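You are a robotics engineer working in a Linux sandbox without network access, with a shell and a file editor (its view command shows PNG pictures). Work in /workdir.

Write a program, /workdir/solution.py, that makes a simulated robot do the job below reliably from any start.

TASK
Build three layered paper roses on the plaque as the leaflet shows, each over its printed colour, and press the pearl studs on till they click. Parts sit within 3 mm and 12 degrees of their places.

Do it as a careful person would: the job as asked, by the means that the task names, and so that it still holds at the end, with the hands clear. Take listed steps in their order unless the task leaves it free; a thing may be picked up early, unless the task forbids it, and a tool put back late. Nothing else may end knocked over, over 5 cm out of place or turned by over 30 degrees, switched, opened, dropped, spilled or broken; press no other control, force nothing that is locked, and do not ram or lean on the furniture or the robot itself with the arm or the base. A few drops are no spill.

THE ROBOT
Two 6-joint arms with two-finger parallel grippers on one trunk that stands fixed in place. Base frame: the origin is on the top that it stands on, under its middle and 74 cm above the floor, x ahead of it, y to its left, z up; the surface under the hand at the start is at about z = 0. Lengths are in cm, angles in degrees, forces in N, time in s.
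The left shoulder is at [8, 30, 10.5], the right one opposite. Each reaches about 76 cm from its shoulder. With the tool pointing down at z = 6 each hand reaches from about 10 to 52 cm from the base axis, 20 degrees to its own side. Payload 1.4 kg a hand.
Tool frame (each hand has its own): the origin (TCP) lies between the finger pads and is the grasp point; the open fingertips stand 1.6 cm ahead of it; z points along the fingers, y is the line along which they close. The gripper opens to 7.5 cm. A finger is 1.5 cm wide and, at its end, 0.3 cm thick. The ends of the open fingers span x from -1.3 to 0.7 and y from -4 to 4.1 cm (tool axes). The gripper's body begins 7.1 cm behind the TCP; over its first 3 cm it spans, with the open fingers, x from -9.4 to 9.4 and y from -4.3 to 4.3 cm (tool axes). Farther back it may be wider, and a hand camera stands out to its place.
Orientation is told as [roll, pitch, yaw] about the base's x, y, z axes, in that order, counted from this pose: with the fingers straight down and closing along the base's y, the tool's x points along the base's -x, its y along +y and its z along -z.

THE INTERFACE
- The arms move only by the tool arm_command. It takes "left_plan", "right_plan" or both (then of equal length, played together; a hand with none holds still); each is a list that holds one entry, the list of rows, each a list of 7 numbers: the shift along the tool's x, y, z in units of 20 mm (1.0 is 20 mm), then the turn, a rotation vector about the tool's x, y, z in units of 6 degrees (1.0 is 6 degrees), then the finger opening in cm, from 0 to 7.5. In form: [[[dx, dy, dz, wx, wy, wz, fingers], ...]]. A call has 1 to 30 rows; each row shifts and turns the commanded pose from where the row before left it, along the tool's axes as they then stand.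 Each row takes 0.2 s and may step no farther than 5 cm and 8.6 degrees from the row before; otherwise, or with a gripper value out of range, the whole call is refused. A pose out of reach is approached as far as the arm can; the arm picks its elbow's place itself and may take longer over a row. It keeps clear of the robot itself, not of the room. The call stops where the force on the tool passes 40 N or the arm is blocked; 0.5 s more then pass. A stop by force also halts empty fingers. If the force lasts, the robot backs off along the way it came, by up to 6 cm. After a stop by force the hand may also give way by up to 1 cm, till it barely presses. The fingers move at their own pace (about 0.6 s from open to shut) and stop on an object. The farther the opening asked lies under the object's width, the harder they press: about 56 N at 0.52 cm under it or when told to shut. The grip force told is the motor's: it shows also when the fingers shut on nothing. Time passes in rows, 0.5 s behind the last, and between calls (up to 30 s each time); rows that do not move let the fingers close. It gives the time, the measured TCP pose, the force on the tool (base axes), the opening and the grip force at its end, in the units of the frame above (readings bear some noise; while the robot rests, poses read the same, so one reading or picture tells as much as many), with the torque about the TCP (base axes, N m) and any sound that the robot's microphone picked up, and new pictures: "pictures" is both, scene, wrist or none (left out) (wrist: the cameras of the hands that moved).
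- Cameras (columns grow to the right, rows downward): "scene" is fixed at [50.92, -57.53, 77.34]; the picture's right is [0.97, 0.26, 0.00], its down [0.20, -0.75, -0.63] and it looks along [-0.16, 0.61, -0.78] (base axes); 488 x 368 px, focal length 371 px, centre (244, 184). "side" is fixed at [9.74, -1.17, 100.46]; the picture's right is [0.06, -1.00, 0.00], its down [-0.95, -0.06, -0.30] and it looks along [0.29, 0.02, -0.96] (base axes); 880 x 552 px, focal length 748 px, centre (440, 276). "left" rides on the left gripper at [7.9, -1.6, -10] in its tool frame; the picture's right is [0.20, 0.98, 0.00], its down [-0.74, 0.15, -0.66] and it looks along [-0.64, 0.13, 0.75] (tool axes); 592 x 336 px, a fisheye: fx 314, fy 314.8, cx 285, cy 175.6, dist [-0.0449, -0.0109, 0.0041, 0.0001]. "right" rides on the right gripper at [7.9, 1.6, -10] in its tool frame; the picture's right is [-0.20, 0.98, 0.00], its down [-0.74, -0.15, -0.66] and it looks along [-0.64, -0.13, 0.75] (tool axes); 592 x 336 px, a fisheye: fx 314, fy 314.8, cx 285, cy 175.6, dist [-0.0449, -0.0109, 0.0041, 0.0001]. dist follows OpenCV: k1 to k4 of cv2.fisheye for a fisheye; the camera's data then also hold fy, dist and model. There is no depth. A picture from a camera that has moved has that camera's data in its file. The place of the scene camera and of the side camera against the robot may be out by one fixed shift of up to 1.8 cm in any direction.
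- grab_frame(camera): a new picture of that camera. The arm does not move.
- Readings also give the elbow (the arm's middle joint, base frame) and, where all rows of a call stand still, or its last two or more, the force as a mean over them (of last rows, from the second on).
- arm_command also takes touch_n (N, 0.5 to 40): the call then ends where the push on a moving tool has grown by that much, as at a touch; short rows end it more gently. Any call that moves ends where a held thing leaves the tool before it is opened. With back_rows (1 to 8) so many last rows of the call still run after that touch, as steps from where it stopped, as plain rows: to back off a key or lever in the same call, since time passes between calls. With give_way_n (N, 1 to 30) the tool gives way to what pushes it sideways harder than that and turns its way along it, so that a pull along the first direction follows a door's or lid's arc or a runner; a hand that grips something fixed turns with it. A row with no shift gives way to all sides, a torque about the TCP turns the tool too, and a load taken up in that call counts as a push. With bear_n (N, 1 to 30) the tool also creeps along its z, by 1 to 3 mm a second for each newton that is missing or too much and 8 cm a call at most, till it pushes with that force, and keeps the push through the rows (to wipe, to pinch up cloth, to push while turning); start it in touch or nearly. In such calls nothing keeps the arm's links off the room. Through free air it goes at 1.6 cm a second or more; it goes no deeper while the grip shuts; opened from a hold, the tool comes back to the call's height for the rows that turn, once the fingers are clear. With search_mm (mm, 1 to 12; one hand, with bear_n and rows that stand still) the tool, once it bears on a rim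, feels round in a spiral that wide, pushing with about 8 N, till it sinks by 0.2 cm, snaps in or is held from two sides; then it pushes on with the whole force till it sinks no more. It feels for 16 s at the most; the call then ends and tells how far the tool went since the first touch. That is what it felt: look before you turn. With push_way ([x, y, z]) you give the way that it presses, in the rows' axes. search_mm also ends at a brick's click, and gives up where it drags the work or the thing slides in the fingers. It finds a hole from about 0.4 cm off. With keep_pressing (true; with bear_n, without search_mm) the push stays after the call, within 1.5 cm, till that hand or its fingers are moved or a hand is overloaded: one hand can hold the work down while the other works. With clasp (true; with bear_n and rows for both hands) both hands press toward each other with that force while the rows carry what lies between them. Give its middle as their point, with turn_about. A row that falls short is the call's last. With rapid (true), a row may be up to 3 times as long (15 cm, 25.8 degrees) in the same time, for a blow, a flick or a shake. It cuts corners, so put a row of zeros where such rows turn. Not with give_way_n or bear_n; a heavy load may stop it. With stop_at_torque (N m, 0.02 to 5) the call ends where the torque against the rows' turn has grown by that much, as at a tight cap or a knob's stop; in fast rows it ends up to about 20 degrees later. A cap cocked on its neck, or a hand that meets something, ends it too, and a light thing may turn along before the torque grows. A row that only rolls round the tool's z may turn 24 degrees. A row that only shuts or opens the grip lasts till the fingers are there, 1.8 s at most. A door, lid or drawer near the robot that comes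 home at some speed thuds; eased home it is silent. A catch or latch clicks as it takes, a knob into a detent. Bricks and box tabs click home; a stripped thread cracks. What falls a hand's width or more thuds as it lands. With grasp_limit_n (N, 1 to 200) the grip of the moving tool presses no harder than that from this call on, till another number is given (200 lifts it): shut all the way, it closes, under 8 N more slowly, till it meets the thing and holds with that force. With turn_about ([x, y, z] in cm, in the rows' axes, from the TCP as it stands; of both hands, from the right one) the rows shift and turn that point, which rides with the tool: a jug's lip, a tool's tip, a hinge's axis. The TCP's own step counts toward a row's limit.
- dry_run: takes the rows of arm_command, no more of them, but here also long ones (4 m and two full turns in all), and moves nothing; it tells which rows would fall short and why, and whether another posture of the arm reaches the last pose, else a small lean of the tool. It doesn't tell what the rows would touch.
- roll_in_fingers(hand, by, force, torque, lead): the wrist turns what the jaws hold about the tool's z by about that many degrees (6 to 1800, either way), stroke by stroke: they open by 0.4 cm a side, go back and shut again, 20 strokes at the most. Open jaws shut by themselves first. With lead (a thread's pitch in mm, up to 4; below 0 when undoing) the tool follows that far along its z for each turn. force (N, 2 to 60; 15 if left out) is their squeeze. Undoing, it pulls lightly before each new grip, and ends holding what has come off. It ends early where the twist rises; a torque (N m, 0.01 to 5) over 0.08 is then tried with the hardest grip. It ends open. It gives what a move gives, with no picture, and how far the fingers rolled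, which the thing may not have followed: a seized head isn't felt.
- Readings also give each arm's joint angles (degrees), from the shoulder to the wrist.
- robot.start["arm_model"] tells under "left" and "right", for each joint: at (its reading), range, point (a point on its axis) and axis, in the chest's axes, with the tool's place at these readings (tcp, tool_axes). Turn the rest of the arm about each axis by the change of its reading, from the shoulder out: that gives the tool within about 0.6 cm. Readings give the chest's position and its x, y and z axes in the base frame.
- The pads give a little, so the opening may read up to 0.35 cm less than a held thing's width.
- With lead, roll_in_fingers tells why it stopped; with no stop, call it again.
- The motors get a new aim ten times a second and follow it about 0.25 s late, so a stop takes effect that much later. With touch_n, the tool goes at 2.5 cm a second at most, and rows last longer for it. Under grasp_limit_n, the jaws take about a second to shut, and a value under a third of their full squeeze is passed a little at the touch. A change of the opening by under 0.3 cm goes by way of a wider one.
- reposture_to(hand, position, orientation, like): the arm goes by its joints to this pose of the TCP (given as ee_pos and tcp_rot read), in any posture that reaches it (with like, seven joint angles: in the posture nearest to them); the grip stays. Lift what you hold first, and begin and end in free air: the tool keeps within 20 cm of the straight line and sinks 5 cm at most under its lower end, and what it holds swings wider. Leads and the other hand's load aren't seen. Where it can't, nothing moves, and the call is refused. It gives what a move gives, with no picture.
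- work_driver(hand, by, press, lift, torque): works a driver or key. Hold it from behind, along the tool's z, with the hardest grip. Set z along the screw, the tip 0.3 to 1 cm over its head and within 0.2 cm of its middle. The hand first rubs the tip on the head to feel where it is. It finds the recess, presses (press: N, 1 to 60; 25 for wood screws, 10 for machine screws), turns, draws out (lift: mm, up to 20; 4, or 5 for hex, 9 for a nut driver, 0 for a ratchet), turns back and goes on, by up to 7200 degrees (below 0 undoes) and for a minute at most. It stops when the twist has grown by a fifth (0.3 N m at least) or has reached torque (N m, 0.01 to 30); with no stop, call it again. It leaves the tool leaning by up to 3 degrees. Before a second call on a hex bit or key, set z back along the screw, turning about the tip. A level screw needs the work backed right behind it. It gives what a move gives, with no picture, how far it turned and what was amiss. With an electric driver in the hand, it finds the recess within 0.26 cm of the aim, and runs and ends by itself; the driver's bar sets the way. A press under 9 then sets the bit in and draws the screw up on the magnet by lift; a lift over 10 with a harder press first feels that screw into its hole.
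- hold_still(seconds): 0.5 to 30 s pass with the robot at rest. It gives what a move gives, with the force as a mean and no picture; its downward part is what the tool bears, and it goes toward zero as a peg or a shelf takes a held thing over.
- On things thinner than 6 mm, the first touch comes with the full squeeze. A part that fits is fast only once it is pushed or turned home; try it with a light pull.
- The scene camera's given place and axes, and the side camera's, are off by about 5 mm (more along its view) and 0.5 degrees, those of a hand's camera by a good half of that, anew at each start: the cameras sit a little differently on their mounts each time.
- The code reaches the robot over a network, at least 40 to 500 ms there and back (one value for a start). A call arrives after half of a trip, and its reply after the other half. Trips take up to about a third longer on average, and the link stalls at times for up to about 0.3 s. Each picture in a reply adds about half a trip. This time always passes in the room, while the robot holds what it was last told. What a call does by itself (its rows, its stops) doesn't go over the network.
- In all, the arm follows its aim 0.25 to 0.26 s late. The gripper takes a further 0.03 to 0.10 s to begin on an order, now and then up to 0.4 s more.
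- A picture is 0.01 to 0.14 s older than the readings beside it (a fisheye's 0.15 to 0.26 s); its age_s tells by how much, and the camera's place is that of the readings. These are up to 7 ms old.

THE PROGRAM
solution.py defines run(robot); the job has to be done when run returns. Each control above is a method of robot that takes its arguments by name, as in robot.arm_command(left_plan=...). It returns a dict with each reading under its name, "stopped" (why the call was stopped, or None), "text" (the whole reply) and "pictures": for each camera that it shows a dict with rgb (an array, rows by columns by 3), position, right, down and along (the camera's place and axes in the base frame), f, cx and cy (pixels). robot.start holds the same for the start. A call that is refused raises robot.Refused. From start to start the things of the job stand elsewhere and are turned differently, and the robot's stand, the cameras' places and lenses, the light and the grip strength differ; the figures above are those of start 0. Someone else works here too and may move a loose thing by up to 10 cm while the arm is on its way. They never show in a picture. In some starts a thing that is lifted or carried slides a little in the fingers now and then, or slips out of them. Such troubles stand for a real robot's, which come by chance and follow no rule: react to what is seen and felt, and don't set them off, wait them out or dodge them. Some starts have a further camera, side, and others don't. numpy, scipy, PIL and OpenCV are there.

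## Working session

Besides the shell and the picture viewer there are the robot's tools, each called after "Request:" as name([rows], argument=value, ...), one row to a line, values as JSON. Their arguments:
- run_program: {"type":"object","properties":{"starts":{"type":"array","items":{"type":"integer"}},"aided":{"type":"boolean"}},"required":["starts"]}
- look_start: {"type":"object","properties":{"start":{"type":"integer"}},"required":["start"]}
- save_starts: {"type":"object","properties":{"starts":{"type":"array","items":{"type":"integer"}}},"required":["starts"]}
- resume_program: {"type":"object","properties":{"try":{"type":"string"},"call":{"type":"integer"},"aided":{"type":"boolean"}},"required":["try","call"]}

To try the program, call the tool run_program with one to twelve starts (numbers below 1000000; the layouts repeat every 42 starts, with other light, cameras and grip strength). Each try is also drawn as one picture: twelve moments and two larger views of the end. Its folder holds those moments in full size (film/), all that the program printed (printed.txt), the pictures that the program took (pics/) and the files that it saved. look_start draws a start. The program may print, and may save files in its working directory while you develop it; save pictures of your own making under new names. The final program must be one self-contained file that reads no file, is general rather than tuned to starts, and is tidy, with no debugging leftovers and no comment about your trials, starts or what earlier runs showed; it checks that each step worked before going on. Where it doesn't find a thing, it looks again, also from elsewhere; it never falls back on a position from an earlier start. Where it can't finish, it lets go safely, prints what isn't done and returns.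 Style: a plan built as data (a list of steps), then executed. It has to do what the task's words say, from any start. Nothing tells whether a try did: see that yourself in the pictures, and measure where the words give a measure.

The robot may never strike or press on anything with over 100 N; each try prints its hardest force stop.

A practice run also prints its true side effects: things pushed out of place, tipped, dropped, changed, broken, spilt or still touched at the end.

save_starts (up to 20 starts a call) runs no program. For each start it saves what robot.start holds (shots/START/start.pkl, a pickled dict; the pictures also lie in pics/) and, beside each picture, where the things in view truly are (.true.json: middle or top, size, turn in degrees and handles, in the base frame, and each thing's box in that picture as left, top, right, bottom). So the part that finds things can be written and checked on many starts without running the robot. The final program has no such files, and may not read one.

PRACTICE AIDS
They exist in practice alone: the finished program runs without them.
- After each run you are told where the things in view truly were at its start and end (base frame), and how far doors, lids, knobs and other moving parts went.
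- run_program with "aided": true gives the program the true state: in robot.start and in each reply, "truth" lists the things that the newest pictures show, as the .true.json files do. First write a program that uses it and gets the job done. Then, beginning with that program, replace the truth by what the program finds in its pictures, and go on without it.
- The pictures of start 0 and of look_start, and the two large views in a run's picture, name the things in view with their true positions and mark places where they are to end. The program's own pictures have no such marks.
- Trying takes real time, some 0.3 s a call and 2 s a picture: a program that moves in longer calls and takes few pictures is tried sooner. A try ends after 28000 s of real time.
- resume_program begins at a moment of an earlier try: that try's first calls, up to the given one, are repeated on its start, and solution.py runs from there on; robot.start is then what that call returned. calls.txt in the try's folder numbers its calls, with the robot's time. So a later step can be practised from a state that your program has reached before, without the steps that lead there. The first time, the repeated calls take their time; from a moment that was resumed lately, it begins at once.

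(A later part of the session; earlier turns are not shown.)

Request:
run_program(starts=[126,127,128,129,130,131,132,133,135,119,120,121])

```text
start 126: the program ran to its end; ended at 2560 s after 1628 calls; force stops 0; side effects: none; picture: runs/043_start126/film.png
truly, at the start (base frame, cm): rose plaque middle [37.6, 10.8, 2.0], turned -14.0 degrees; paper leaf pair middle [28.2, 27.6, 0.8], turned 4.0 degrees; large pink petal layer middle [37.7, 39.2, 1.2], turned -80.0 degrees; medium pink petal layer middle [49.9, -27.3, 1.2], turned -95.0 degrees; small pink petal layer middle [43.6, -2.5, 0.6], turned 124.0 degrees; paper leaf pair middle [37.5, 28.3, 0.8], turned 4.0 degrees; large yellow petal layer middle [46.0, 35.0, 1.2], turned 167.0 degrees; medium yellow petal layer middle [40.7, -22.7, 1.2], turned -125.0 degrees; small yellow petal layer middle [50.2, -4.2, 0.6], turned 95.0 degrees; paper leaf pair middle [46.9, 28.9, 0.8], turned 4.0 degrees; large purple petal layer middle [20.2, 35.1, 1.0], turned 148.0 degrees; medium purple petal layer middle [14.8, -0.6, 0.8], turned -128.0 degrees; small purple petal layer middle [57.9, -23.3, 0.6], turned 126.0 degrees; pearl stud middle [17.2, 11.0, 0.7], turned 103.0 degrees; pearl stud middle [40.4, -33.4, 0.7], turned 51.0 degrees; pearl stud middle [44.3, -34.3, 0.7], turned 125.0 degrees
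truly, at the end (base frame, cm): rose plaque middle [37.6, 10.8, 2.0], turned -14.0 degrees; paper leaf pair middle [29.9, 12.2, 2.0], turned -140.0 degrees; large pink petal layer middle [29.9, 12.3, 2.9], turned -122.0 degrees; medium pink petal layer middle [30.0, 12.2, 3.3], turned 130.0 degrees; small pink petal layer middle [29.9, 12.3, 3.6], turned 22.0 degrees; paper leaf pair middle [38.0, 12.5, 2.0], turned -4.0 degrees; large yellow petal layer middle [38.0, 12.5, 2.9], turned 21.0 degrees; medium yellow petal layer middle [38.1, 12.5, 3.3], turned -87.0 degrees; small yellow petal layer middle [38.1, 12.5, 3.6], turned 165.0 degrees; paper leaf pair middle [45.1, 8.5, 2.0], turned -69.0 degrees; large purple petal layer middle [45.1, 8.5, 2.9], turned -122.0 degrees; medium purple petal layer middle [45.1, 8.5, 3.3], turned 130.0 degrees; small purple petal layer middle [45.1, 8.5, 3.6], turned -50.0 degrees; pearl stud middle [38.1, 12.5, 4.2], turned 90.0 degrees; pearl stud middle [30.0, 12.3, 4.2], turned -120.0 degrees; pearl stud middle [45.1, 8.5, 4.2], turned 153.0 degrees
INJECTED
yellow leaf: the fingers don't get down to it; trying again
purple leaf: the fingers don't get down to it; trying again
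purple leaf: the fingers don't get down to it; trying again
purple leaf: the fingers don't get down to it; trying again
purple leaf: the fingers don't get down to it; trying again
purple medium: it slipped out of the fingers; trying again
purple medium: the fingers missed it; trying again
purple medium: it slipped out of the fingers; trying again
purple medium: it isn't under the hand; trying again
cpu 298 pics 333

start 127: the program ran to its end; ended at 1348 s after 1074 calls; force stops 0; side effects: none; picture: runs/043_start127/film.png
truly, at the start (base frame, cm): rose plaque middle [19.5, -0.4, 2.0], turned -42.0 degrees; paper leaf pair middle [15.4, 31.1, 0.4], turned 124.0 degrees; large pink petal layer middle [32.8, 29.6, 1.2], turned -90.0 degrees; medium pink petal layer middle [20.8, -17.6, 1.2], turned -171.0 degrees; small pink petal layer middle [12.0, -19.1, 0.6], turned -49.0 degrees; paper leaf pair middle [34.2, 38.9, 0.4], turned -171.0 degrees; large yellow petal layer middle [53.5, 31.4, 0.8], turned 179.0 degrees; medium yellow petal layer middle [31.2, -23.8, 1.2], turned 94.0 degrees; small yellow petal layer middle [39.6, -28.3, 1.0], turned 105.0 degrees; paper leaf pair middle [40.7, 27.8, 0.8], turned -135.0 degrees; large purple petal layer middle [12.3, 21.3, 0.8], turned 109.0 degrees; medium purple petal layer middle [37.2, -4.1, 0.8], turned 105.0 degrees; small purple petal layer middle [41.6, -39.9, 0.6], turned -117.0 degrees; pearl stud middle [28.1, -42.5, 0.7], turned -114.0 degrees; pearl stud middle [42.9, -5.7, 0.7], turned -130.0 degrees; pearl stud middle [40.4, 1.1, 0.7], turned 50.0 degrees
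truly, at the end (base frame, cm): rose plaque middle [19.5, -0.4, 2.0], turned -42.0 degrees; paper leaf pair middle [25.1, -5.9, 2.0], turned 84.0 degrees; large pink petal layer middle [13.4, 4.5, 2.9], turned -149.0 degrees; medium pink petal layer middle [13.4, 4.4, 3.3], turned 174.0 degrees; small pink petal layer middle [13.4, 4.5, 3.6], turned -76.0 degrees; paper leaf pair middle [13.4, 4.5, 2.0], turned 13.0 degrees; large yellow petal layer middle [20.6, 1.0, 2.9], turned 66.0 degrees; medium yellow petal layer middle [20.7, 0.9, 3.3], turned 175.0 degrees; small yellow petal layer middle [20.7, 0.9, 3.6], turned 140.0 degrees; paper leaf pair middle [20.7, 0.9, 2.0], turned 148.0 degrees; large purple petal layer middle [25.1, -5.9, 2.9], turned -78.0 degrees; medium purple petal layer middle [25.1, -5.9, 3.3], turned 102.0 degrees; small purple petal layer middle [25.1, -5.9, 3.6], turned -78.0 degrees; pearl stud middle [20.7, 0.9, 4.2], turned -26.0 degrees; pearl stud middle [13.4, 4.5, 4.2], turned -131.0 degrees; pearl stud middle [25.1, -5.9, 4.2], turned 45.0 degrees
purple large: it slipped out of the fingers; trying again
purple large: it slipped out of the fingers; trying again
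cpu 128 pics 241

start 128: the program ran to its end; ended at 1252 s after 1010 calls; force stops 0; side effects: none; picture: runs/043_start128/film.png
truly, at the start (base frame, cm): rose plaque middle [36.7, -6.2, 2.0], turned -91.0 degrees; paper leaf pair middle [49.0, 12.9, 0.5], turned 80.0 degrees; large pink petal layer middle [36.7, 30.8, 1.2], turned 85.0 degrees; medium pink petal layer middle [56.7, -44.3, 0.8], turned 178.0 degrees; small pink petal layer middle [50.2, -23.2, 1.0], turned -80.0 degrees; paper leaf pair middle [25.6, 17.1, 0.8], turned 172.0 degrees; large yellow petal layer middle [44.7, 31.7, 1.2], turned -1.0 degrees; medium yellow petal layer middle [20.3, -10.8, 0.8], turned -175.0 degrees; small yellow petal layer middle [50.8, -4.5, 0.6], turned -139.0 degrees; paper leaf pair middle [17.6, -1.7, 0.4], turned 140.0 degrees; large purple petal layer middle [28.3, 31.1, 1.2], turned -109.0 degrees; medium purple petal layer middle [32.8, -28.2, 1.2], turned 12.0 degrees; small purple petal layer middle [38.6, -44.6, 0.6], turned -89.0 degrees; pearl stud middle [41.0, -29.5, 1.1], turned -148.0 degrees; pearl stud middle [25.3, 1.4, 0.7], turned 139.0 degrees; pearl stud middle [50.5, -28.5, 1.1], turned -32.0 degrees
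truly, at the end (base frame, cm): rose plaque middle [36.7, -6.2, 2.0], turned -91.0 degrees; paper leaf pair middle [36.4, 1.5, 2.0], turned 141.0 degrees; large pink petal layer middle [36.5, 1.5, 2.9], turned -57.0 degrees; medium pink petal layer middle [36.5, 1.6, 3.3], turned -22.0 degrees; small pink petal layer middle [36.4, 1.5, 3.6], turned 158.0 degrees; paper leaf pair middle [36.1, -14.1, 2.0], turned 28.0 degrees; large yellow petal layer middle [38.5, -6.3, 2.9], turned 88.0 degrees; medium yellow petal layer middle [38.4, -6.3, 3.3], turned 124.0 degrees; small yellow petal layer middle [38.5, -6.3, 3.6], turned 160.0 degrees; paper leaf pair middle [38.5, -6.3, 2.0], turned 98.0 degrees; large purple petal layer middle [36.1, -14.1, 2.9], turned 17.0 degrees; medium purple petal layer middle [36.1, -14.1, 3.3], turned 53.0 degrees; small purple petal layer middle [36.1, -14.1, 3.6], turned -54.0 degrees; pearl stud middle [36.1, -14.0, 4.2], turned -121.0 degrees; pearl stud middle [38.5, -6.3, 4.2], turned 139.0 degrees; pearl stud middle [36.4, 1.6, 4.2], turned 16.0 degrees
INJECTED
purple leaf: it isn't under the hand; trying again
pink medium: the hand can't bring it to the pin as it holds it; trying again
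yellow small: it slipped out of the fingers; trying again
cpu 115 pics 230

start 129: the program ran to its end; ended at 2155 s after 1979 calls; force stops 0; side effects: none; picture: runs/043_start129/film.png
truly, at the start (base frame, cm): rose plaque middle [36.7, -4.9, 2.0], turned -92.0 degrees; paper leaf pair middle [19.5, 31.1, 0.4], turned -55.0 degrees; large pink petal layer middle [33.1, 14.1, 1.2], turned 107.0 degrees; medium pink petal layer middle [35.7, -45.4, 0.8], turned -153.0 degrees; small pink petal layer middle [29.1, -34.0, 1.0], turned -82.0 degrees; paper leaf pair middle [59.2, 30.3, 0.4], turned -125.0 degrees; large yellow petal layer middle [39.3, 27.7, 1.2], turned 100.0 degrees; medium yellow petal layer middle [21.9, -41.1, 0.9], turned -115.0 degrees; small yellow petal layer middle [49.0, -25.4, 1.0], turned -70.0 degrees; paper leaf pair middle [50.3, 15.8, 0.8], turned 62.0 degrees; large purple petal layer middle [15.6, 2.6, 0.8], turned 86.0 degrees; medium purple petal layer middle [19.2, -8.4, 0.8], turned -167.0 degrees; small purple petal layer middle [49.1, -8.2, 0.6], turned 33.0 degrees; pearl stud middle [65.0, -31.3, 0.7], turned 97.0 degrees; pearl stud middle [26.3, -15.9, 0.7], turned 179.0 degrees; pearl stud middle [28.3, -23.9, 1.1], turned -27.0 degrees
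truly, at the end (base frame, cm): rose plaque middle [36.7, -4.9, 2.0], turned -92.0 degrees; paper leaf pair middle [36.1, -12.8, 2.0], turned -146.0 degrees; large pink petal layer middle [36.5, 2.9, 2.9], turned 161.0 degrees; medium pink petal layer middle [36.5, 2.9, 3.3], turned -164.0 degrees; small pink petal layer middle [36.6, 2.9, 3.6], turned -129.0 degrees; paper leaf pair middle [38.5, -5.0, 2.0], turned 99.0 degrees; large yellow petal layer middle [38.5, -5.0, 2.9], turned -56.0 degrees; small yellow petal layer middle [38.5, -5.0, 3.6], turned 19.0 degrees; paper leaf pair middle [36.5, 2.9, 2.0], turned 143.0 degrees; large purple petal layer middle [36.1, -12.7, 2.9], turned 16.0 degrees; medium purple petal layer middle [36.1, -12.7, 3.3], turned 124.0 degrees; small purple petal layer middle [36.1, -12.7, 3.6], turned -56.0 degrees; pearl stud middle [65.0, -31.3, 0.7], turned 97.0 degrees; pearl stud middle [36.5, 2.9, 4.2], turned 117.0 degrees; pearl stud middle [38.5, -5.0, 4.2], turned 13.0 degrees; letter b block middle [28.8, 51.2, 1.6], turned -90.0 degrees
yellow leaf: the hand can't bring it to the pin as it holds it; trying again
purple stud: no hand gets to it; trying again
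purple stud: no hand gets to it; trying again
purple stud: no hand gets to it; trying again
purple stud: no hand gets to it; trying again
purple stud: no hand gets to it; trying again
purple stud: no hand gets to it; trying again
Not done: mount stud purple: it takes too long
Not done: secure stud purple: it isn't on its pin
cpu 231 pics 453

start 130: the program ran to its end; ended at 1306 s after 1023 calls; force stops 0; side effects: none; picture: runs/043_start130/film.png
truly, at the start (base frame, cm): rose plaque middle [34.8, -24.4, 2.0], turned -87.0 degrees; paper leaf pair middle [27.6, 7.5, 0.8], turned -142.0 degrees; large pink petal layer middle [37.4, -4.4, 1.2], turned -106.0 degrees; medium pink petal layer middle [12.8, -46.2, 0.8], turned 168.0 degrees; small pink petal layer middle [17.9, -36.5, 0.6], turned 107.0 degrees; paper leaf pair middle [15.2, -23.0, 0.4], turned 152.0 degrees; large yellow petal layer middle [12.4, -10.7, 0.8], turned 94.0 degrees; medium yellow petal layer middle [47.6, -24.6, 0.8], turned 15.0 degrees; small yellow petal layer middle [26.0, -67.2, 0.6], turned -100.0 degrees; paper leaf pair middle [48.7, -12.9, 0.4], turned 13.0 degrees; large purple petal layer middle [49.7, 12.6, 0.9], turned 24.0 degrees; medium purple petal layer middle [26.3, -57.2, 1.2], turned -76.0 degrees; small purple petal layer middle [33.1, -55.5, 1.0], turned -161.0 degrees; pearl stud middle [27.7, -62.6, 0.7], turned 84.0 degrees; pearl stud middle [24.2, -16.3, 0.7], turned -132.0 degrees; pearl stud middle [51.5, -19.3, 0.7], turned -82.0 degrees
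truly, at the end (base frame, cm): rose plaque middle [34.8, -24.4, 2.0], turned -87.0 degrees; paper leaf pair middle [34.7, -32.2, 2.0], turned -142.0 degrees; large pink petal layer middle [34.0, -16.6, 2.9], turned -123.0 degrees; medium pink petal layer middle [34.0, -16.6, 3.3], turned -87.0 degrees; small pink petal layer middle [34.0, -16.6, 3.6], turned 165.0 degrees; paper leaf pair middle [36.6, -24.3, 2.0], turned 102.0 degrees; large yellow petal layer middle [36.6, -24.3, 2.9], turned 21.0 degrees; medium yellow petal layer middle [36.6, -24.3, 3.3], turned 57.0 degrees; small yellow petal layer middle [36.6, -24.3, 3.6], turned 21.0 degrees; paper leaf pair middle [34.0, -16.6, 2.0], turned -33.0 degrees; large purple petal layer middle [34.8, -32.2, 2.9], turned -52.0 degrees; medium purple petal layer middle [34.7, -32.2, 3.3], turned -15.0 degrees; small purple petal layer middle [34.7, -32.2, 3.6], turned 164.0 degrees; pearl stud middle [36.6, -24.3, 4.2], turned 146.0 degrees; pearl stud middle [34.0, -16.6, 4.2], turned -148.0 degrees; pearl stud middle [34.8, -32.2, 4.2], turned 169.0 degrees
yellow small: it slipped out of the fingers; trying again
purple small: it slipped out of the fingers; trying again
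cpu 115 pics 241

start 131: the program ran to its end; ended at 1170 s after 928 calls; force stops 0; side effects: none; picture: runs/043_start131/film.png
truly, at the start (base frame, cm): rose plaque middle [34.6, -4.7, 2.0], turned -90.0 degrees; paper leaf pair middle [22.1, -5.2, 0.4], turned -2.0 degrees; large pink petal layer middle [39.4, 17.5, 1.2], turned 176.0 degrees; medium pink petal layer middle [37.1, -27.7, 1.2], turned -89.0 degrees; small pink petal layer middle [18.7, -12.1, 0.6], turned -120.0 degrees; paper leaf pair middle [20.2, 6.0, 0.4], turned -111.0 degrees; large yellow petal layer middle [48.6, 28.2, 1.3], turned -159.0 degrees; medium yellow petal layer middle [43.1, -43.9, 0.8], turned 144.0 degrees; small yellow petal layer middle [60.9, -39.3, 0.6], turned 41.0 degrees; paper leaf pair middle [32.6, 28.4, 0.8], turned -1.0 degrees; large purple petal layer middle [16.7, 25.0, 0.8], turned 36.0 degrees; medium purple petal layer middle [25.0, -34.0, 1.2], turned -5.0 degrees; small purple petal layer middle [23.6, -17.8, 0.6], turned 83.0 degrees; pearl stud middle [29.4, -30.7, 1.1], turned 107.0 degrees; pearl stud middle [44.3, -2.1, 0.7], turned 104.0 degrees; pearl stud middle [51.9, -3.7, 0.7], turned 107.0 degrees
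truly, at the end (base frame, cm): rose plaque middle [34.6, -4.8, 2.0], turned -90.0 degrees; paper leaf pair middle [36.3, -4.8, 2.0], turned 100.0 degrees; large pink petal layer middle [34.2, 3.0, 2.9], turned 162.0 degrees; medium pink petal layer middle [34.2, 3.0, 3.3], turned 53.0 degrees; small pink petal layer middle [34.2, 3.0, 3.6], turned -127.0 degrees; paper leaf pair middle [34.1, -12.6, 2.0], turned -145.0 degrees; large yellow petal layer middle [36.3, -4.8, 2.9], turned 162.0 degrees; medium yellow petal layer middle [36.3, -4.8, 3.3], turned -162.0 degrees; small yellow petal layer middle [36.3, -4.8, 3.6], turned 161.0 degrees; paper leaf pair middle [34.2, 3.1, 2.0], turned -36.0 degrees; large purple petal layer middle [34.1, -12.6, 2.9], turned -127.0 degrees; medium purple petal layer middle [34.1, -12.6, 3.3], turned 54.0 degrees; small purple petal layer middle [34.1, -12.6, 3.6], turned 17.0 degrees; pearl stud middle [36.4, -4.8, 4.2], turned 145.0 degrees; pearl stud middle [34.1, -12.6, 4.2], turned -176.0 degrees; pearl stud middle [34.2, 3.0, 4.2], turned -174.0 degrees
cpu 92 pics 221

start 132: the program ran to its end; ended at 1331 s after 1019 calls; force stops 0; side effects: none; picture: runs/043_start132/film.png
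truly, at the start (base frame, cm): rose plaque middle [34.8, 4.9, 2.0], turned -90.0 degrees; paper leaf pair middle [46.9, 24.4, 0.8], turned 177.0 degrees; large pink petal layer middle [32.8, 37.4, 1.2], turned -32.0 degrees; medium pink petal layer middle [49.7, -34.8, 0.8], turned 163.0 degrees; small pink petal layer middle [11.9, -14.5, 0.6], turned -146.0 degrees; paper leaf pair middle [17.5, 31.9, 0.4], turned -64.0 degrees; large yellow petal layer middle [48.9, 31.9, 1.2], turned 68.0 degrees; medium yellow petal layer middle [33.2, -20.5, 1.2], turned -102.0 degrees; small yellow petal layer middle [8.8, -0.7, 0.6], turned -30.0 degrees; paper leaf pair middle [21.8, 4.2, 0.4], turned 114.0 degrees; large purple petal layer middle [18.9, 16.2, 0.8], turned -111.0 degrees; medium purple petal layer middle [39.9, -19.6, 1.2], turned -15.0 degrees; small purple petal layer middle [48.8, 0.9, 0.6], turned -68.0 degrees; pearl stud middle [38.5, -32.7, 0.7], turned 96.0 degrees; pearl stud middle [51.0, -7.5, 0.7], turned -77.0 degrees; pearl stud middle [43.9, -3.3, 0.7], turned -100.0 degrees
truly, at the end (base frame, cm): rose plaque middle [34.8, 4.9, 2.0], turned -90.0 degrees; paper leaf pair middle [36.6, 5.0, 2.0], turned 100.0 degrees; large pink petal layer middle [34.3, 12.7, 2.9], turned -125.0 degrees; medium pink petal layer middle [34.3, 12.8, 3.3], turned -90.0 degrees; small pink petal layer middle [34.3, 12.7, 3.6], turned -125.0 degrees; paper leaf pair middle [34.5, -2.9, 2.0], turned 36.0 degrees; large yellow petal layer middle [36.6, 4.9, 2.9], turned 19.0 degrees; medium yellow petal layer middle [36.6, 4.9, 3.3], turned 54.0 degrees; small yellow petal layer middle [36.6, 4.9, 3.6], turned -126.0 degrees; paper leaf pair middle [34.3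, 12.7, 2.0], turned 146.0 degrees; large purple petal layer middle [34.4, -2.9, 2.9], turned -54.0 degrees; medium purple petal layer middle [34.4, -2.9, 3.3], turned -18.0 degrees; small purple petal layer middle [34.4, -2.9, 3.6], turned 89.0 degrees; pearl stud middle [36.6, 4.9, 4.2], turned 47.0 degrees; pearl stud middle [34.4, 12.7, 4.2], turned 3.0 degrees; pearl stud middle [34.5, -2.9, 4.2], turned -38.0 degrees
cpu 91 pics 229

start 133: the program ran to its end; ended at 1707 s after 1108 calls; force stops 0; side effects: none; picture: runs/043_start133/film.png
truly, at the start (base frame, cm): rose plaque middle [31.3, 14.3, 2.0], turned 10.0 degrees; paper leaf pair middle [22.3, 31.4, 0.8], turned 6.0 degrees; large pink petal layer middle [41.2, 33.2, 1.2], turned 143.0 degrees; medium pink petal layer middle [18.5, -15.2, 0.8], turned -112.0 degrees; small pink petal layer middle [17.0, -22.1, 0.6], turned 39.0 degrees; paper leaf pair middle [30.2, 38.4, 0.8], turned 71.0 degrees; large yellow petal layer middle [42.8, 44.7, 1.2], turned 176.0 degrees; medium yellow petal layer middle [34.5, -10.4, 1.2], turned -167.0 degrees; small yellow petal layer middle [20.5, -31.0, 0.6], turned 132.0 degrees; paper leaf pair middle [49.2, 7.0, 0.4], turned 102.0 degrees; large purple petal layer middle [19.0, 37.7, 1.2], turned -151.0 degrees; medium purple petal layer middle [36.1, 1.4, 0.8], turned 103.0 degrees; small purple petal layer middle [46.3, -20.2, 1.0], turned 74.0 degrees; pearl stud middle [23.9, 1.8, 0.7], turned 70.0 degrees; pearl stud middle [49.7, -0.8, 0.7], turned 19.0 degrees; pearl stud middle [29.4, -9.4, 1.1], turned -126.0 degrees
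truly, at the end (base frame, cm): rose plaque middle [31.3, 14.3, 2.0], turned 10.0 degrees; paper leaf pair middle [23.7, 12.6, 2.0], turned -115.0 degrees; large pink petal layer middle [23.7, 12.6, 2.9], turned 118.0 degrees; medium pink petal layer middle [23.7, 12.5, 3.3], turned 11.0 degrees; small pink petal layer middle [23.7, 12.5, 3.6], turned 46.0 degrees; paper leaf pair middle [31.0, 16.1, 2.0], turned 20.0 degrees; large yellow petal layer middle [31.0, 16.1, 2.9], turned 46.0 degrees; medium yellow petal layer middle [31.0, 16.1, 3.3], turned 82.0 degrees; small yellow petal layer middle [31.0, 16.1, 3.6], turned -99.0 degrees; paper leaf pair middle [39.1, 15.2, 2.0], turned 135.0 degrees; large purple petal layer middle [39.1, 15.2, 2.9], turned -170.0 degrees; medium purple petal layer middle [39.0, 15.2, 3.3], turned 154.0 degrees; small purple petal layer middle [39.1, 15.2, 3.6], turned 118.0 degrees; pearl stud middle [23.7, 12.5, 4.2], turned 83.0 degrees; pearl stud middle [39.1, 15.2, 4.2], turned 151.0 degrees; pearl stud middle [31.0, 16.1, 4.2], turned -47.0 degrees
purple small: it slipped out of the fingers; trying again
purple small: the fingers missed it; trying again
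purple small: the fingers missed it; trying again
cpu 148 pics 253

start 135: the program ran to its end; ended at 1226 s after 899 calls; force stops 0; side effects: none; picture: runs/043_start135/film.png
truly, at the start (base frame, cm): rose plaque middle [31.8, 15.5, 2.0], turned -114.0 degrees; paper leaf pair middle [14.0, 34.8, 0.4], turned -96.0 degrees; large pink petal layer middle [37.8, 44.6, 1.2], turned -90.0 degrees; medium pink petal layer middle [10.2, -5.8, 0.8], turned 105.0 degrees; small pink petal layer middle [42.0, -6.5, 1.0], turned -159.0 degrees; paper leaf pair middle [41.2, 35.4, 0.8], turned -24.0 degrees; large yellow petal layer middle [60.4, 44.7, 0.8], turned -6.0 degrees; medium yellow petal layer middle [13.2, -15.7, 0.8], turned 72.0 degrees; small yellow petal layer middle [50.6, 4.9, 0.6], turned -84.0 degrees; paper leaf pair middle [50.1, 22.3, 0.4], turned 57.0 degrees; large purple petal layer middle [44.2, 53.0, 0.8], turned -87.0 degrees; medium purple petal layer middle [36.6, -27.2, 0.8], turned -20.0 degrees; small purple petal layer middle [47.7, -25.4, 0.6], turned 117.0 degrees; pearl stud middle [24.0, -16.4, 1.1], turned 120.0 degrees; pearl stud middle [32.9, -9.1, 1.1], turned -46.0 degrees; pearl stud middle [31.6, -14.9, 1.1], turned 14.0 degrees
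truly, at the end (base frame, cm): rose plaque middle [31.8, 15.5, 2.0], turned -114.0 degrees; paper leaf pair middle [28.3, 8.5, 2.0], turned -168.0 degrees; large pink petal layer middle [34.5, 22.8, 2.9], turned -150.0 degrees; medium pink petal layer middle [34.5, 22.8, 3.3], turned 174.0 degrees; small pink petal layer middle [34.5, 22.8, 3.6], turned -5.0 degrees; paper leaf pair middle [34.5, 22.8, 2.0], turned -59.0 degrees; large yellow petal layer middle [33.4, 14.8, 2.9], turned -77.0 degrees; medium yellow petal layer middle [33.4, 14.8, 3.3], turned 31.0 degrees; small yellow petal layer middle [33.4, 14.8, 3.6], turned -3.0 degrees; paper leaf pair middle [33.4, 14.8, 2.0], turned 76.0 degrees; large purple petal layer middle [28.3, 8.5, 2.9], turned 138.0 degrees; medium purple petal layer middle [28.3, 8.5, 3.3], turned -42.0 degrees; small purple petal layer middle [28.3, 8.5, 3.6], turned -78.0 degrees; pearl stud middle [33.4, 14.8, 4.2], turned -85.0 degrees; pearl stud middle [34.5, 22.8, 4.2], turned 81.0 degrees; pearl stud middle [28.3, 8.5, 4.2], turned 118.0 degrees
cpu 83 pics 212

start 119: the program ran to its end; ended at 1523 s after 1009 calls; force stops 0; side effects: none; picture: runs/043_start119/film.png
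truly, at the start (base frame, cm): rose plaque middle [31.3, 25.6, 2.0], turned -53.0 degrees; paper leaf pair middle [13.1, 36.9, 0.4], turned -73.0 degrees; large pink petal layer middle [37.8, 54.6, 1.2], turned -90.0 degrees; medium pink petal layer middle [36.8, 5.0, 1.2], turned -79.0 degrees; small pink petal layer middle [48.9, 24.7, 0.6], turned -164.0 degrees; paper leaf pair middle [29.6, 54.8, 0.8], turned 1.0 degrees; large yellow petal layer middle [56.4, 57.8, 0.8], turned 58.0 degrees; medium yellow petal layer middle [40.5, -14.8, 0.8], turned -138.0 degrees; small yellow petal layer middle [21.2, -5.0, 0.7], turned 128.0 degrees; paper leaf pair middle [47.8, 56.2, 0.8], turned 81.0 degrees; large purple petal layer middle [11.6, 49.5, 0.8], turned 160.0 degrees; medium purple petal layer middle [54.4, -16.2, 0.8], turned 33.0 degrees; small purple petal layer middle [14.4, 7.9, 0.6], turned -134.0 degrees; pearl stud middle [58.5, -3.9, 0.7], turned -79.0 degrees; pearl stud middle [34.4, -5.6, 1.1], turned 9.0 degrees; pearl stud middle [31.1, 0.1, 1.1], turned 79.0 degrees
truly, at the end (base frame, cm): rose plaque middle [31.3, 25.6, 2.0], turned -53.0 degrees; paper leaf pair middle [35.7, 19.1, 2.0], turned -108.0 degrees; large pink petal layer middle [26.3, 31.6, 2.9], turned -89.0 degrees; medium pink petal layer middle [26.3, 31.6, 3.3], turned 20.0 degrees; small pink petal layer middle [26.4, 31.6, 3.6], turned -89.0 degrees; paper leaf pair middle [26.3, 31.6, 2.0], turned 2.0 degrees; large yellow petal layer middle [32.7, 26.6, 2.9], turned -22.0 degrees; medium yellow petal layer middle [32.7, 26.6, 3.3], turned 14.0 degrees; small yellow petal layer middle [32.8, 26.7, 3.6], turned 120.0 degrees; paper leaf pair middle [32.7, 26.7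, 2.0], turned -44.0 degrees; large purple petal layer middle [35.6, 19.1, 2.9], turned 54.0 degrees; medium purple petal layer middle [35.6, 19.1, 3.3], turned -126.0 degrees; small purple petal layer middle [35.7, 19.1, 3.6], turned -91.0 degrees; pearl stud middle [35.6, 19.1, 4.2], turned -39.0 degrees; pearl stud middle [32.8, 26.7, 4.2], turned 106.0 degrees; pearl stud middle [26.3, 31.6, 4.2], turned 167.0 degrees
yellow medium: it isn't under the hand; trying again
cpu 87 pics 229

start 120: the program ran to its end; ended at 1640 s after 1213 calls; force stops 0; side effects: none; picture: runs/043_start120/film.png
truly, at the start (base frame, cm): rose plaque middle [29.4, 5.6, 2.0], turned -25.0 degrees; paper leaf pair middle [28.9, 25.9, 0.8], turned 43.0 degrees; large pink petal layer middle [15.7, 28.9, 1.3], turned -179.0 degrees; medium pink petal layer middle [30.4, -34.1, 0.8], turned 159.0 degrees; small pink petal layer middle [13.1, -25.5, 0.6], turned -169.0 degrees; paper leaf pair middle [58.7, 33.2, 0.4], turned 2.0 degrees; large yellow petal layer middle [36.5, 37.9, 1.2], turned -87.0 degrees; medium yellow petal layer middle [44.0, -18.0, 1.2], turned -52.0 degrees; small yellow petal layer middle [19.9, -12.4, 1.1], turned -88.0 degrees; paper leaf pair middle [38.2, 26.5, 0.8], turned 3.0 degrees; large purple petal layer middle [18.6, 37.6, 1.3], turned -160.0 degrees; medium purple petal layer middle [35.9, -26.3, 1.2], turned -129.0 degrees; small purple petal layer middle [30.9, -19.3, 1.0], turned 130.0 degrees; pearl stud middle [42.9, -8.7, 0.7], turned 38.0 degrees; pearl stud middle [34.9, -14.5, 1.1], turned -51.0 degrees; grey petal tray middle [28.5, 30.8, 0.6], turned -87.0 degrees
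truly, at the end (base frame, cm): rose plaque middle [29.4, 5.6, 2.0], turned -25.0 degrees; paper leaf pair middle [30.1, 7.3, 2.0], turned -14.0 degrees; large pink petal layer middle [22.2, 8.6, 2.9], turned 155.0 degrees; medium pink petal layer middle [22.1, 8.6, 3.3], turned -170.0 degrees; small pink petal layer middle [22.1, 8.6, 3.6], turned 155.0 degrees; paper leaf pair middle [22.1, 8.6, 2.0], turned -150.0 degrees; large yellow petal layer middle [30.1, 7.2, 2.9], turned 82.0 degrees; medium yellow petal layer middle [30.1, 7.2, 3.3], turned -26.0 degrees; small yellow petal layer middle [30.2, 7.3, 3.6], turned 11.0 degrees; paper leaf pair middle [36.3, 1.9, 2.0], turned -82.0 degrees; large purple petal layer middle [36.3, 1.9, 2.9], turned 154.0 degrees; medium purple petal layer middle [36.3, 1.9, 3.3], turned 119.0 degrees; small purple petal layer middle [36.2, 1.9, 3.6], turned 82.0 degrees; pearl stud middle [30.2, 7.2, 4.2], turned 150.0 degrees; pearl stud middle [22.2, 8.6, 4.2], turned -2.0 degrees; pearl stud middle [36.3, 1.9, 4.2], turned -86.0 degrees
pink large: it isn't under the hand; trying again
pink small: the fingers don't get down to it; trying again
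cpu 120 pics 252

start 121: the program ran to its end; ended at 1799 s after 1035 calls; force stops 0; side effects: none; picture: runs/043_start121/film.png
truly, at the start (base frame, cm): rose plaque middle [35.8, -4.5, 2.0], turned -90.0 degrees; paper leaf pair middle [5.8, 11.9, 0.4], turned -131.0 degrees; large pink petal layer middle [17.8, 32.6, 0.8], turned 43.0 degrees; medium pink petal layer middle [47.6, -12.3, 0.8], turned 52.0 degrees; small pink petal layer middle [48.7, -35.7, 1.0], turned 154.0 degrees; paper leaf pair middle [36.9, 21.6, 0.8], turned 130.0 degrees; large yellow petal layer middle [28.4, 20.8, 1.2], turned 87.0 degrees; medium yellow petal layer middle [26.4, -24.0, 1.2], turned 128.0 degrees; small yellow petal layer middle [49.3, -42.6, 0.6], turned 149.0 degrees; paper leaf pair middle [17.4, 5.8, 0.4], turned -133.0 degrees; large purple petal layer middle [21.1, -6.3, 0.8], turned 162.0 degrees; medium purple petal layer middle [23.1, -43.3, 0.8], turned -26.0 degrees; small purple petal layer middle [42.5, -35.9, 1.0], turned -22.0 degrees; pearl stud middle [50.2, -1.0, 0.7], turned -118.0 degrees; pearl stud middle [24.4, 0.8, 0.7], turned 152.0 degrees; pearl stud middle [35.8, -44.3, 0.7], turned 74.0 degrees
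truly, at the end (base frame, cm): rose plaque middle [35.8, -4.5, 2.0], turned -90.0 degrees; paper leaf pair middle [35.4, -12.3, 2.0], turned -145.0 degrees; large pink petal layer middle [35.4, 3.3, 2.9], turned -126.0 degrees; medium pink petal layer middle [35.4, 3.3, 3.3], turned -18.0 degrees; small pink petal layer middle [35.4, 3.3, 3.6], turned -55.0 degrees; paper leaf pair middle [35.4, 3.3, 2.0], turned 145.0 degrees; large yellow petal layer middle [37.6, -4.5, 2.9], turned -54.0 degrees; medium yellow petal layer middle [37.6, -4.5, 3.3], turned -161.0 degrees; small yellow petal layer middle [37.6, -4.5, 3.6], turned -125.0 degrees; paper leaf pair middle [37.6, -4.5, 2.0], turned -79.0 degrees; large purple petal layer middle [35.4, -12.3, 2.9], turned 162.0 degrees; medium purple petal layer middle [35.4, -12.3, 3.3], turned -18.0 degrees; small purple petal layer middle [35.4, -12.3, 3.6], turned 91.0 degrees; pearl stud middle [35.4, -12.3, 4.2], turned -107.0 degrees; pearl stud middle [35.4, 3.3, 4.2], turned 174.0 degrees; pearl stud middle [37.6, -4.5, 4.2], turned 134.0 degrees
purple leaf: the right arm stopped in row 5 (right hand): the arm was blocked (arm near the robot's body); the commanded pose is now the measured one; trying again
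cpu 112 pics 220
```

```bash
cd /workdir && cp -r src src_v043 && grep -v " rim \|held\|tip\|  down" runs/043_start129/trace.txt | awk '/MOUNT stud purple/{f=1} f' | head -120 | cut -c1-220
```

```text
#1008 MOUNT stud purple
#1008   search stud pearl [36.32 -4.95  1.60]
#1008   search stud pearl [ 64.90 -31.05  -0.00]
#1008   search stud pearl [72.51 48.95 -0.00]
#1012   choose left cost 3.8 tilt 0 spin 15 direct 0 1.4 [ 41.32   6.10   1.60]  lean 0
#1017   search stud pearl [ 41.32   6.10   1.60]
#1017   search stud pearl [ 57.32  13.80   0.00]
#1018   choose left cost 18.6 tilt 0 spin -9 direct 0 1.4 [ 49.56  39.21   0.00]  lean 0
#1022   search stud pearl [ 49.56  39.21   0.00]
#1040   search stud pearl [  5.92  19.87   0.00]
#1053     clues ['0.39', '0.00', '0.00']
#1053   EXAMINE stud pearl [72.51 48.95 -0.00] -> None None
#1074     clues ['0.98', '0.96', '0.95', '0.98']
#1074   EXAMINE stud pearl [ 64.90 -31.05  -0.00] -> (array([ 64.99, -31.02,   0.71]), 0, True, False) None
#1074   search stud pearl [ 64.99 -31.02   0.00]
#1090     clues ['0.97', '0.98', '0.97', '0.96']
#1090   EXAMINE stud pearl [ 64.99 -31.02   0.00] -> (array([ 64.98, -31.33,   0.71]), 0, True, False) None
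#1090   search stud pearl [ 64.98 -31.33   0.00]
#1106     clues ['0.97', '0.95', '0.98', '0.97']
#1106   EXAMINE stud pearl [ 64.98 -31.33   0.00] -> (array([ 65.03, -31.38,   0.71]), 0, True, False) None
#1106   search stud pearl [ 65.03 -31.38   0.00]
#1122     clues ['0.97', '0.96', '0.97', '0.98']
#1122   EXAMINE stud pearl [ 65.03 -31.38   0.00] -> (array([ 65.10, -31.29,   0.71]), 0, True, False) None
#1122   search stud pearl [ 65.10 -31.29   0.00]
#1138     clues ['0.98', '0.97', '0.97', '0.98']
#1138   EXAMINE stud pearl [ 65.10 -31.29   0.00] -> (array([ 65.14, -31.11,   0.71]), 0, True, False) None
#1138   search stud pearl [ 65.14 -31.11   0.00]
#1155     clues ['0.96', '0.98', '0.98', '0.96']
#1155   EXAMINE stud pearl [ 65.14 -31.11   0.00] -> (array([ 65.14, -31.07,   0.71]), 0, True, False) None
#1155   search stud pearl [ 65.14 -31.07   0.00]
#1172     clues ['0.97', '0.96', '0.97', '0.97']
#1172   EXAMINE stud pearl [ 65.14 -31.07   0.00] -> (array([ 65.00, -31.37,   0.71]), 0, True, False) None
#1172   search stud pearl [ 65.00 -31.37   0.00]
#1188     clues ['0.98', '0.98', '0.97', '0.98']
#1188   EXAMINE stud pearl [ 65.00 -31.37   0.00] -> (array([ 65.08, -31.06,   0.71]), 0, True, False) None
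#1188   search stud pearl [ 65.08 -31.06   0.00]
#1204     clues ['0.98', '0.48', '0.85', '0.98']
#1204   EXAMINE stud pearl [ 65.08 -31.06   0.00] -> (array([ 65.11, -30.88,   0.71]), 0, True, False) None
#1204   search stud pearl [ 65.11 -30.88   0.00]
#1221     clues ['0.98', '0.97', '0.97', '0.97']
#1221   EXAMINE stud pearl [ 65.11 -30.88   0.00] -> (array([ 65.05, -31.33,   0.71]), 0, True, False) None
#1221   search stud pearl [ 65.05 -31.33   0.00]
#1238     clues ['0.96', '0.97', '0.98', '0.94']
#1238   EXAMINE stud pearl [ 65.05 -31.33   0.00] -> (array([ 65.14, -31.36,   0.71]), 0, True, False) None
#1238   search stud pearl [ 65.14 -31.36   0.00]
#1255     clues ['0.97', '0.97', '0.98', '0.88']
#1255   EXAMINE stud pearl [ 65.14 -31.36   0.00] -> (array([ 65.18, -31.32,   0.71]), 0, True, False) None
#1255   search stud pearl [ 65.18 -31.32   0.00]
#1272     clues ['0.98', '0.97', '0.96', '0.96']
#1272   EXAMINE stud pearl [ 65.18 -31.32   0.00] -> (array([ 65.05, -31.32,   0.71]), 0, True, False) None
#1272   search stud pearl [ 65.05 -31.32   0.00]
#1288     clues ['0.98', '0.46', '0.81', '0.97']
#1288   EXAMINE stud pearl [ 65.05 -31.32   0.00] -> (array([ 65.11, -31.14,   0.71]), 0, True, False) None
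#1288   search stud pearl [ 65.11 -31.14   0.00]
#1305     clues ['0.97', '0.97', '0.97', '0.96']
#1305   EXAMINE stud pearl [ 65.11 -31.14   0.00] -> (array([ 65.03, -31.36,   0.71]), 0, True, False) None
#1305   search stud pearl [ 65.03 -31.36   0.00]
#1321     clues ['0.97', '0.98', '0.83', '0.95']
#1321   EXAMINE stud pearl [ 65.03 -31.36   0.00] -> (array([ 65.11, -31.25,   0.71]), 0, True, False) None
#1321   search stud pearl [ 65.11 -31.25   0.00]
#1338     clues ['0.96', '0.96', '0.96', '0.97']
#1338   EXAMINE stud pearl [ 65.11 -31.25   0.00] -> (array([ 65.14, -31.04,   0.71]), 0, True, False) None
#1338   search stud pearl [ 65.14 -31.04   0.00]
#1354     clues ['0.97', '0.97', '0.79', '0.97']
#1354   EXAMINE stud pearl [ 65.14 -31.04   0.00] -> (array([ 65.06, -31.03,   0.71]), 0, True, False) None
#1354   search stud pearl [ 65.06 -31.03   0.00]
#1371     clues ['0.97', '0.96', '0.98', '0.97']
#1371   EXAMINE stud pearl [ 65.06 -31.03   0.00] -> (array([ 65.03, -31.37,   0.71]), 0, True, False) None
#1371   search stud pearl [ 65.03 -31.37   0.00]
#1387     clues ['0.97', '0.97', '0.96', '0.96']
#1387   EXAMINE stud pearl [ 65.03 -31.37   0.00] -> (array([ 64.95, -31.37,   0.71]), 0, True, False) None
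#1387   search stud pearl [ 64.95 -31.37   0.00]
#1403     clues ['0.97', '0.97', '0.97', '0.96']
#1403   EXAMINE stud pearl [ 64.95 -31.37   0.00] -> (array([ 65.01, -31.37,   0.71]), 0, True, False) None
#1403   search stud pearl [ 65.01 -31.37   0.00]
#1419     clues ['0.93', '0.97', '0.98', '0.98']
#1419   EXAMINE stud pearl [ 65.01 -31.37   0.00] -> (array([ 64.97, -31.02,   0.71]), 0, True, False) None
#1419   search stud pearl [ 64.97 -31.02   0.00]
#1435     clues ['0.97', '0.96', '0.97', '0.96']
#1435   EXAMINE stud pearl [ 64.97 -31.02   0.00] -> (array([ 65.09, -31.01,   0.71]), 0, True, False) None
#1435   search stud pearl [ 65.09 -31.01   0.00]
#1451     clues ['0.98', '0.97', '0.97', '0.96']
#1451   EXAMINE stud pearl [ 65.09 -31.01   0.00] -> (array([ 65.06, -31.03,   0.71]), 0, True, False) None
#1451   search stud pearl [ 65.06 -31.03   0.00]
#1467     clues ['0.96', '0.50', '0.83', '0.97']
#1467   EXAMINE stud pearl [ 65.06 -31.03   0.00] -> (array([ 65.05, -31.02,   0.71]), 0, True, False) None
#1467   search stud pearl [ 65.05 -31.02   0.00]
#1484     clues ['0.98', '0.98', '0.97', '0.98']
#1484   EXAMINE stud pearl [ 65.05 -31.02   0.00] -> (array([ 65.00, -31.36,   0.71]), 0, True, False) None
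#1484   search stud pearl [ 65.00 -31.36   0.00]
#1500     clues ['0.98', '0.97', '0.97', '0.95']
#1500   EXAMINE stud pearl [ 65.00 -31.36   0.00] -> (array([ 65.01, -31.33,   0.71]), 0, True, False) None
#1500   search stud pearl [ 65.01 -31.33   0.00]
#1516     clues ['0.97', '0.95', '0.97', '0.96']
#1516   EXAMINE stud pearl [ 65.01 -31.33   0.00] -> (array([ 65.06, -31.10,   0.71]), 0, True, False) None
#1516   search stud pearl [ 65.06 -31.10   0.00]
#1532     clues ['0.97', '0.96', '0.97', '0.98']
#1532   EXAMINE stud pearl [ 65.06 -31.10   0.00] -> (array([ 65.05, -31.27,   0.71]), 0, True, False) None
#1532   search stud pearl [ 65.05 -31.27   0.00]
#1548     clues ['0.97', '0.97', '0.97', '0.97']
#1548   EXAMINE stud pearl [ 65.05 -31.27   0.00] -> (array([ 65.03, -31.11,   0.71]), 0, True, False) None
#1548   search stud pearl [ 65.03 -31.11   0.00]
#1564     clues ['0.97', '0.97', '0.97', '0.96']
#1564   EXAMINE stud pearl [ 65.03 -31.11   0.00] -> (array([ 64.94, -31.22,   0.71]), 0, True, False) None
#1564   search stud pearl [ 64.94 -31.22   0.00]
#1580     clues ['0.97', '0.46', '0.80', '0.94']
#1580   EXAMINE stud pearl [ 64.94 -31.22   0.00] -> (array([ 65.09, -31.08,   0.71]), 0, True, False) None
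#1580   search stud pearl [ 65.09 -31.08   0.00]
#1597     clues ['0.97', '0.98', '0.96', '0.95']
#1597   EXAMINE stud pearl [ 65.09 -31.08   0.00] -> (array([ 65.08, -31.37,   0.71]), 0, True, False) None
#1597   search stud pearl [ 65.08 -31.37   0.00]
#1613     clues ['0.95', '0.97', '0.97', '0.97']
#1613   EXAMINE stud pearl [ 65.08 -31.37   0.00] -> (array([ 65.04, -31.37,   0.71]), 0, True, False) None
#1613   search stud pearl [ 65.04 -31.37   0.00]
#1629     clues ['0.98', '0.97', '0.97', '0.96']
#1629   EXAMINE stud pearl [ 65.04 -31.37   0.00] -> (array([ 65.00, -31.16,   0.71]), 0, True, False) None
#1629   search stud pearl [ 65.00 -31.16   0.00]
#1645     clues ['0.97', '0.97', '0.97', '0.97']
#1645   EXAMINE stud pearl [ 65.00 -31.16   0.00] -> (array([ 64.99, -31.08,   0.71]), 0, True, False) None
#1645   search stud pearl [ 64.99 -31.08   0.00]
```

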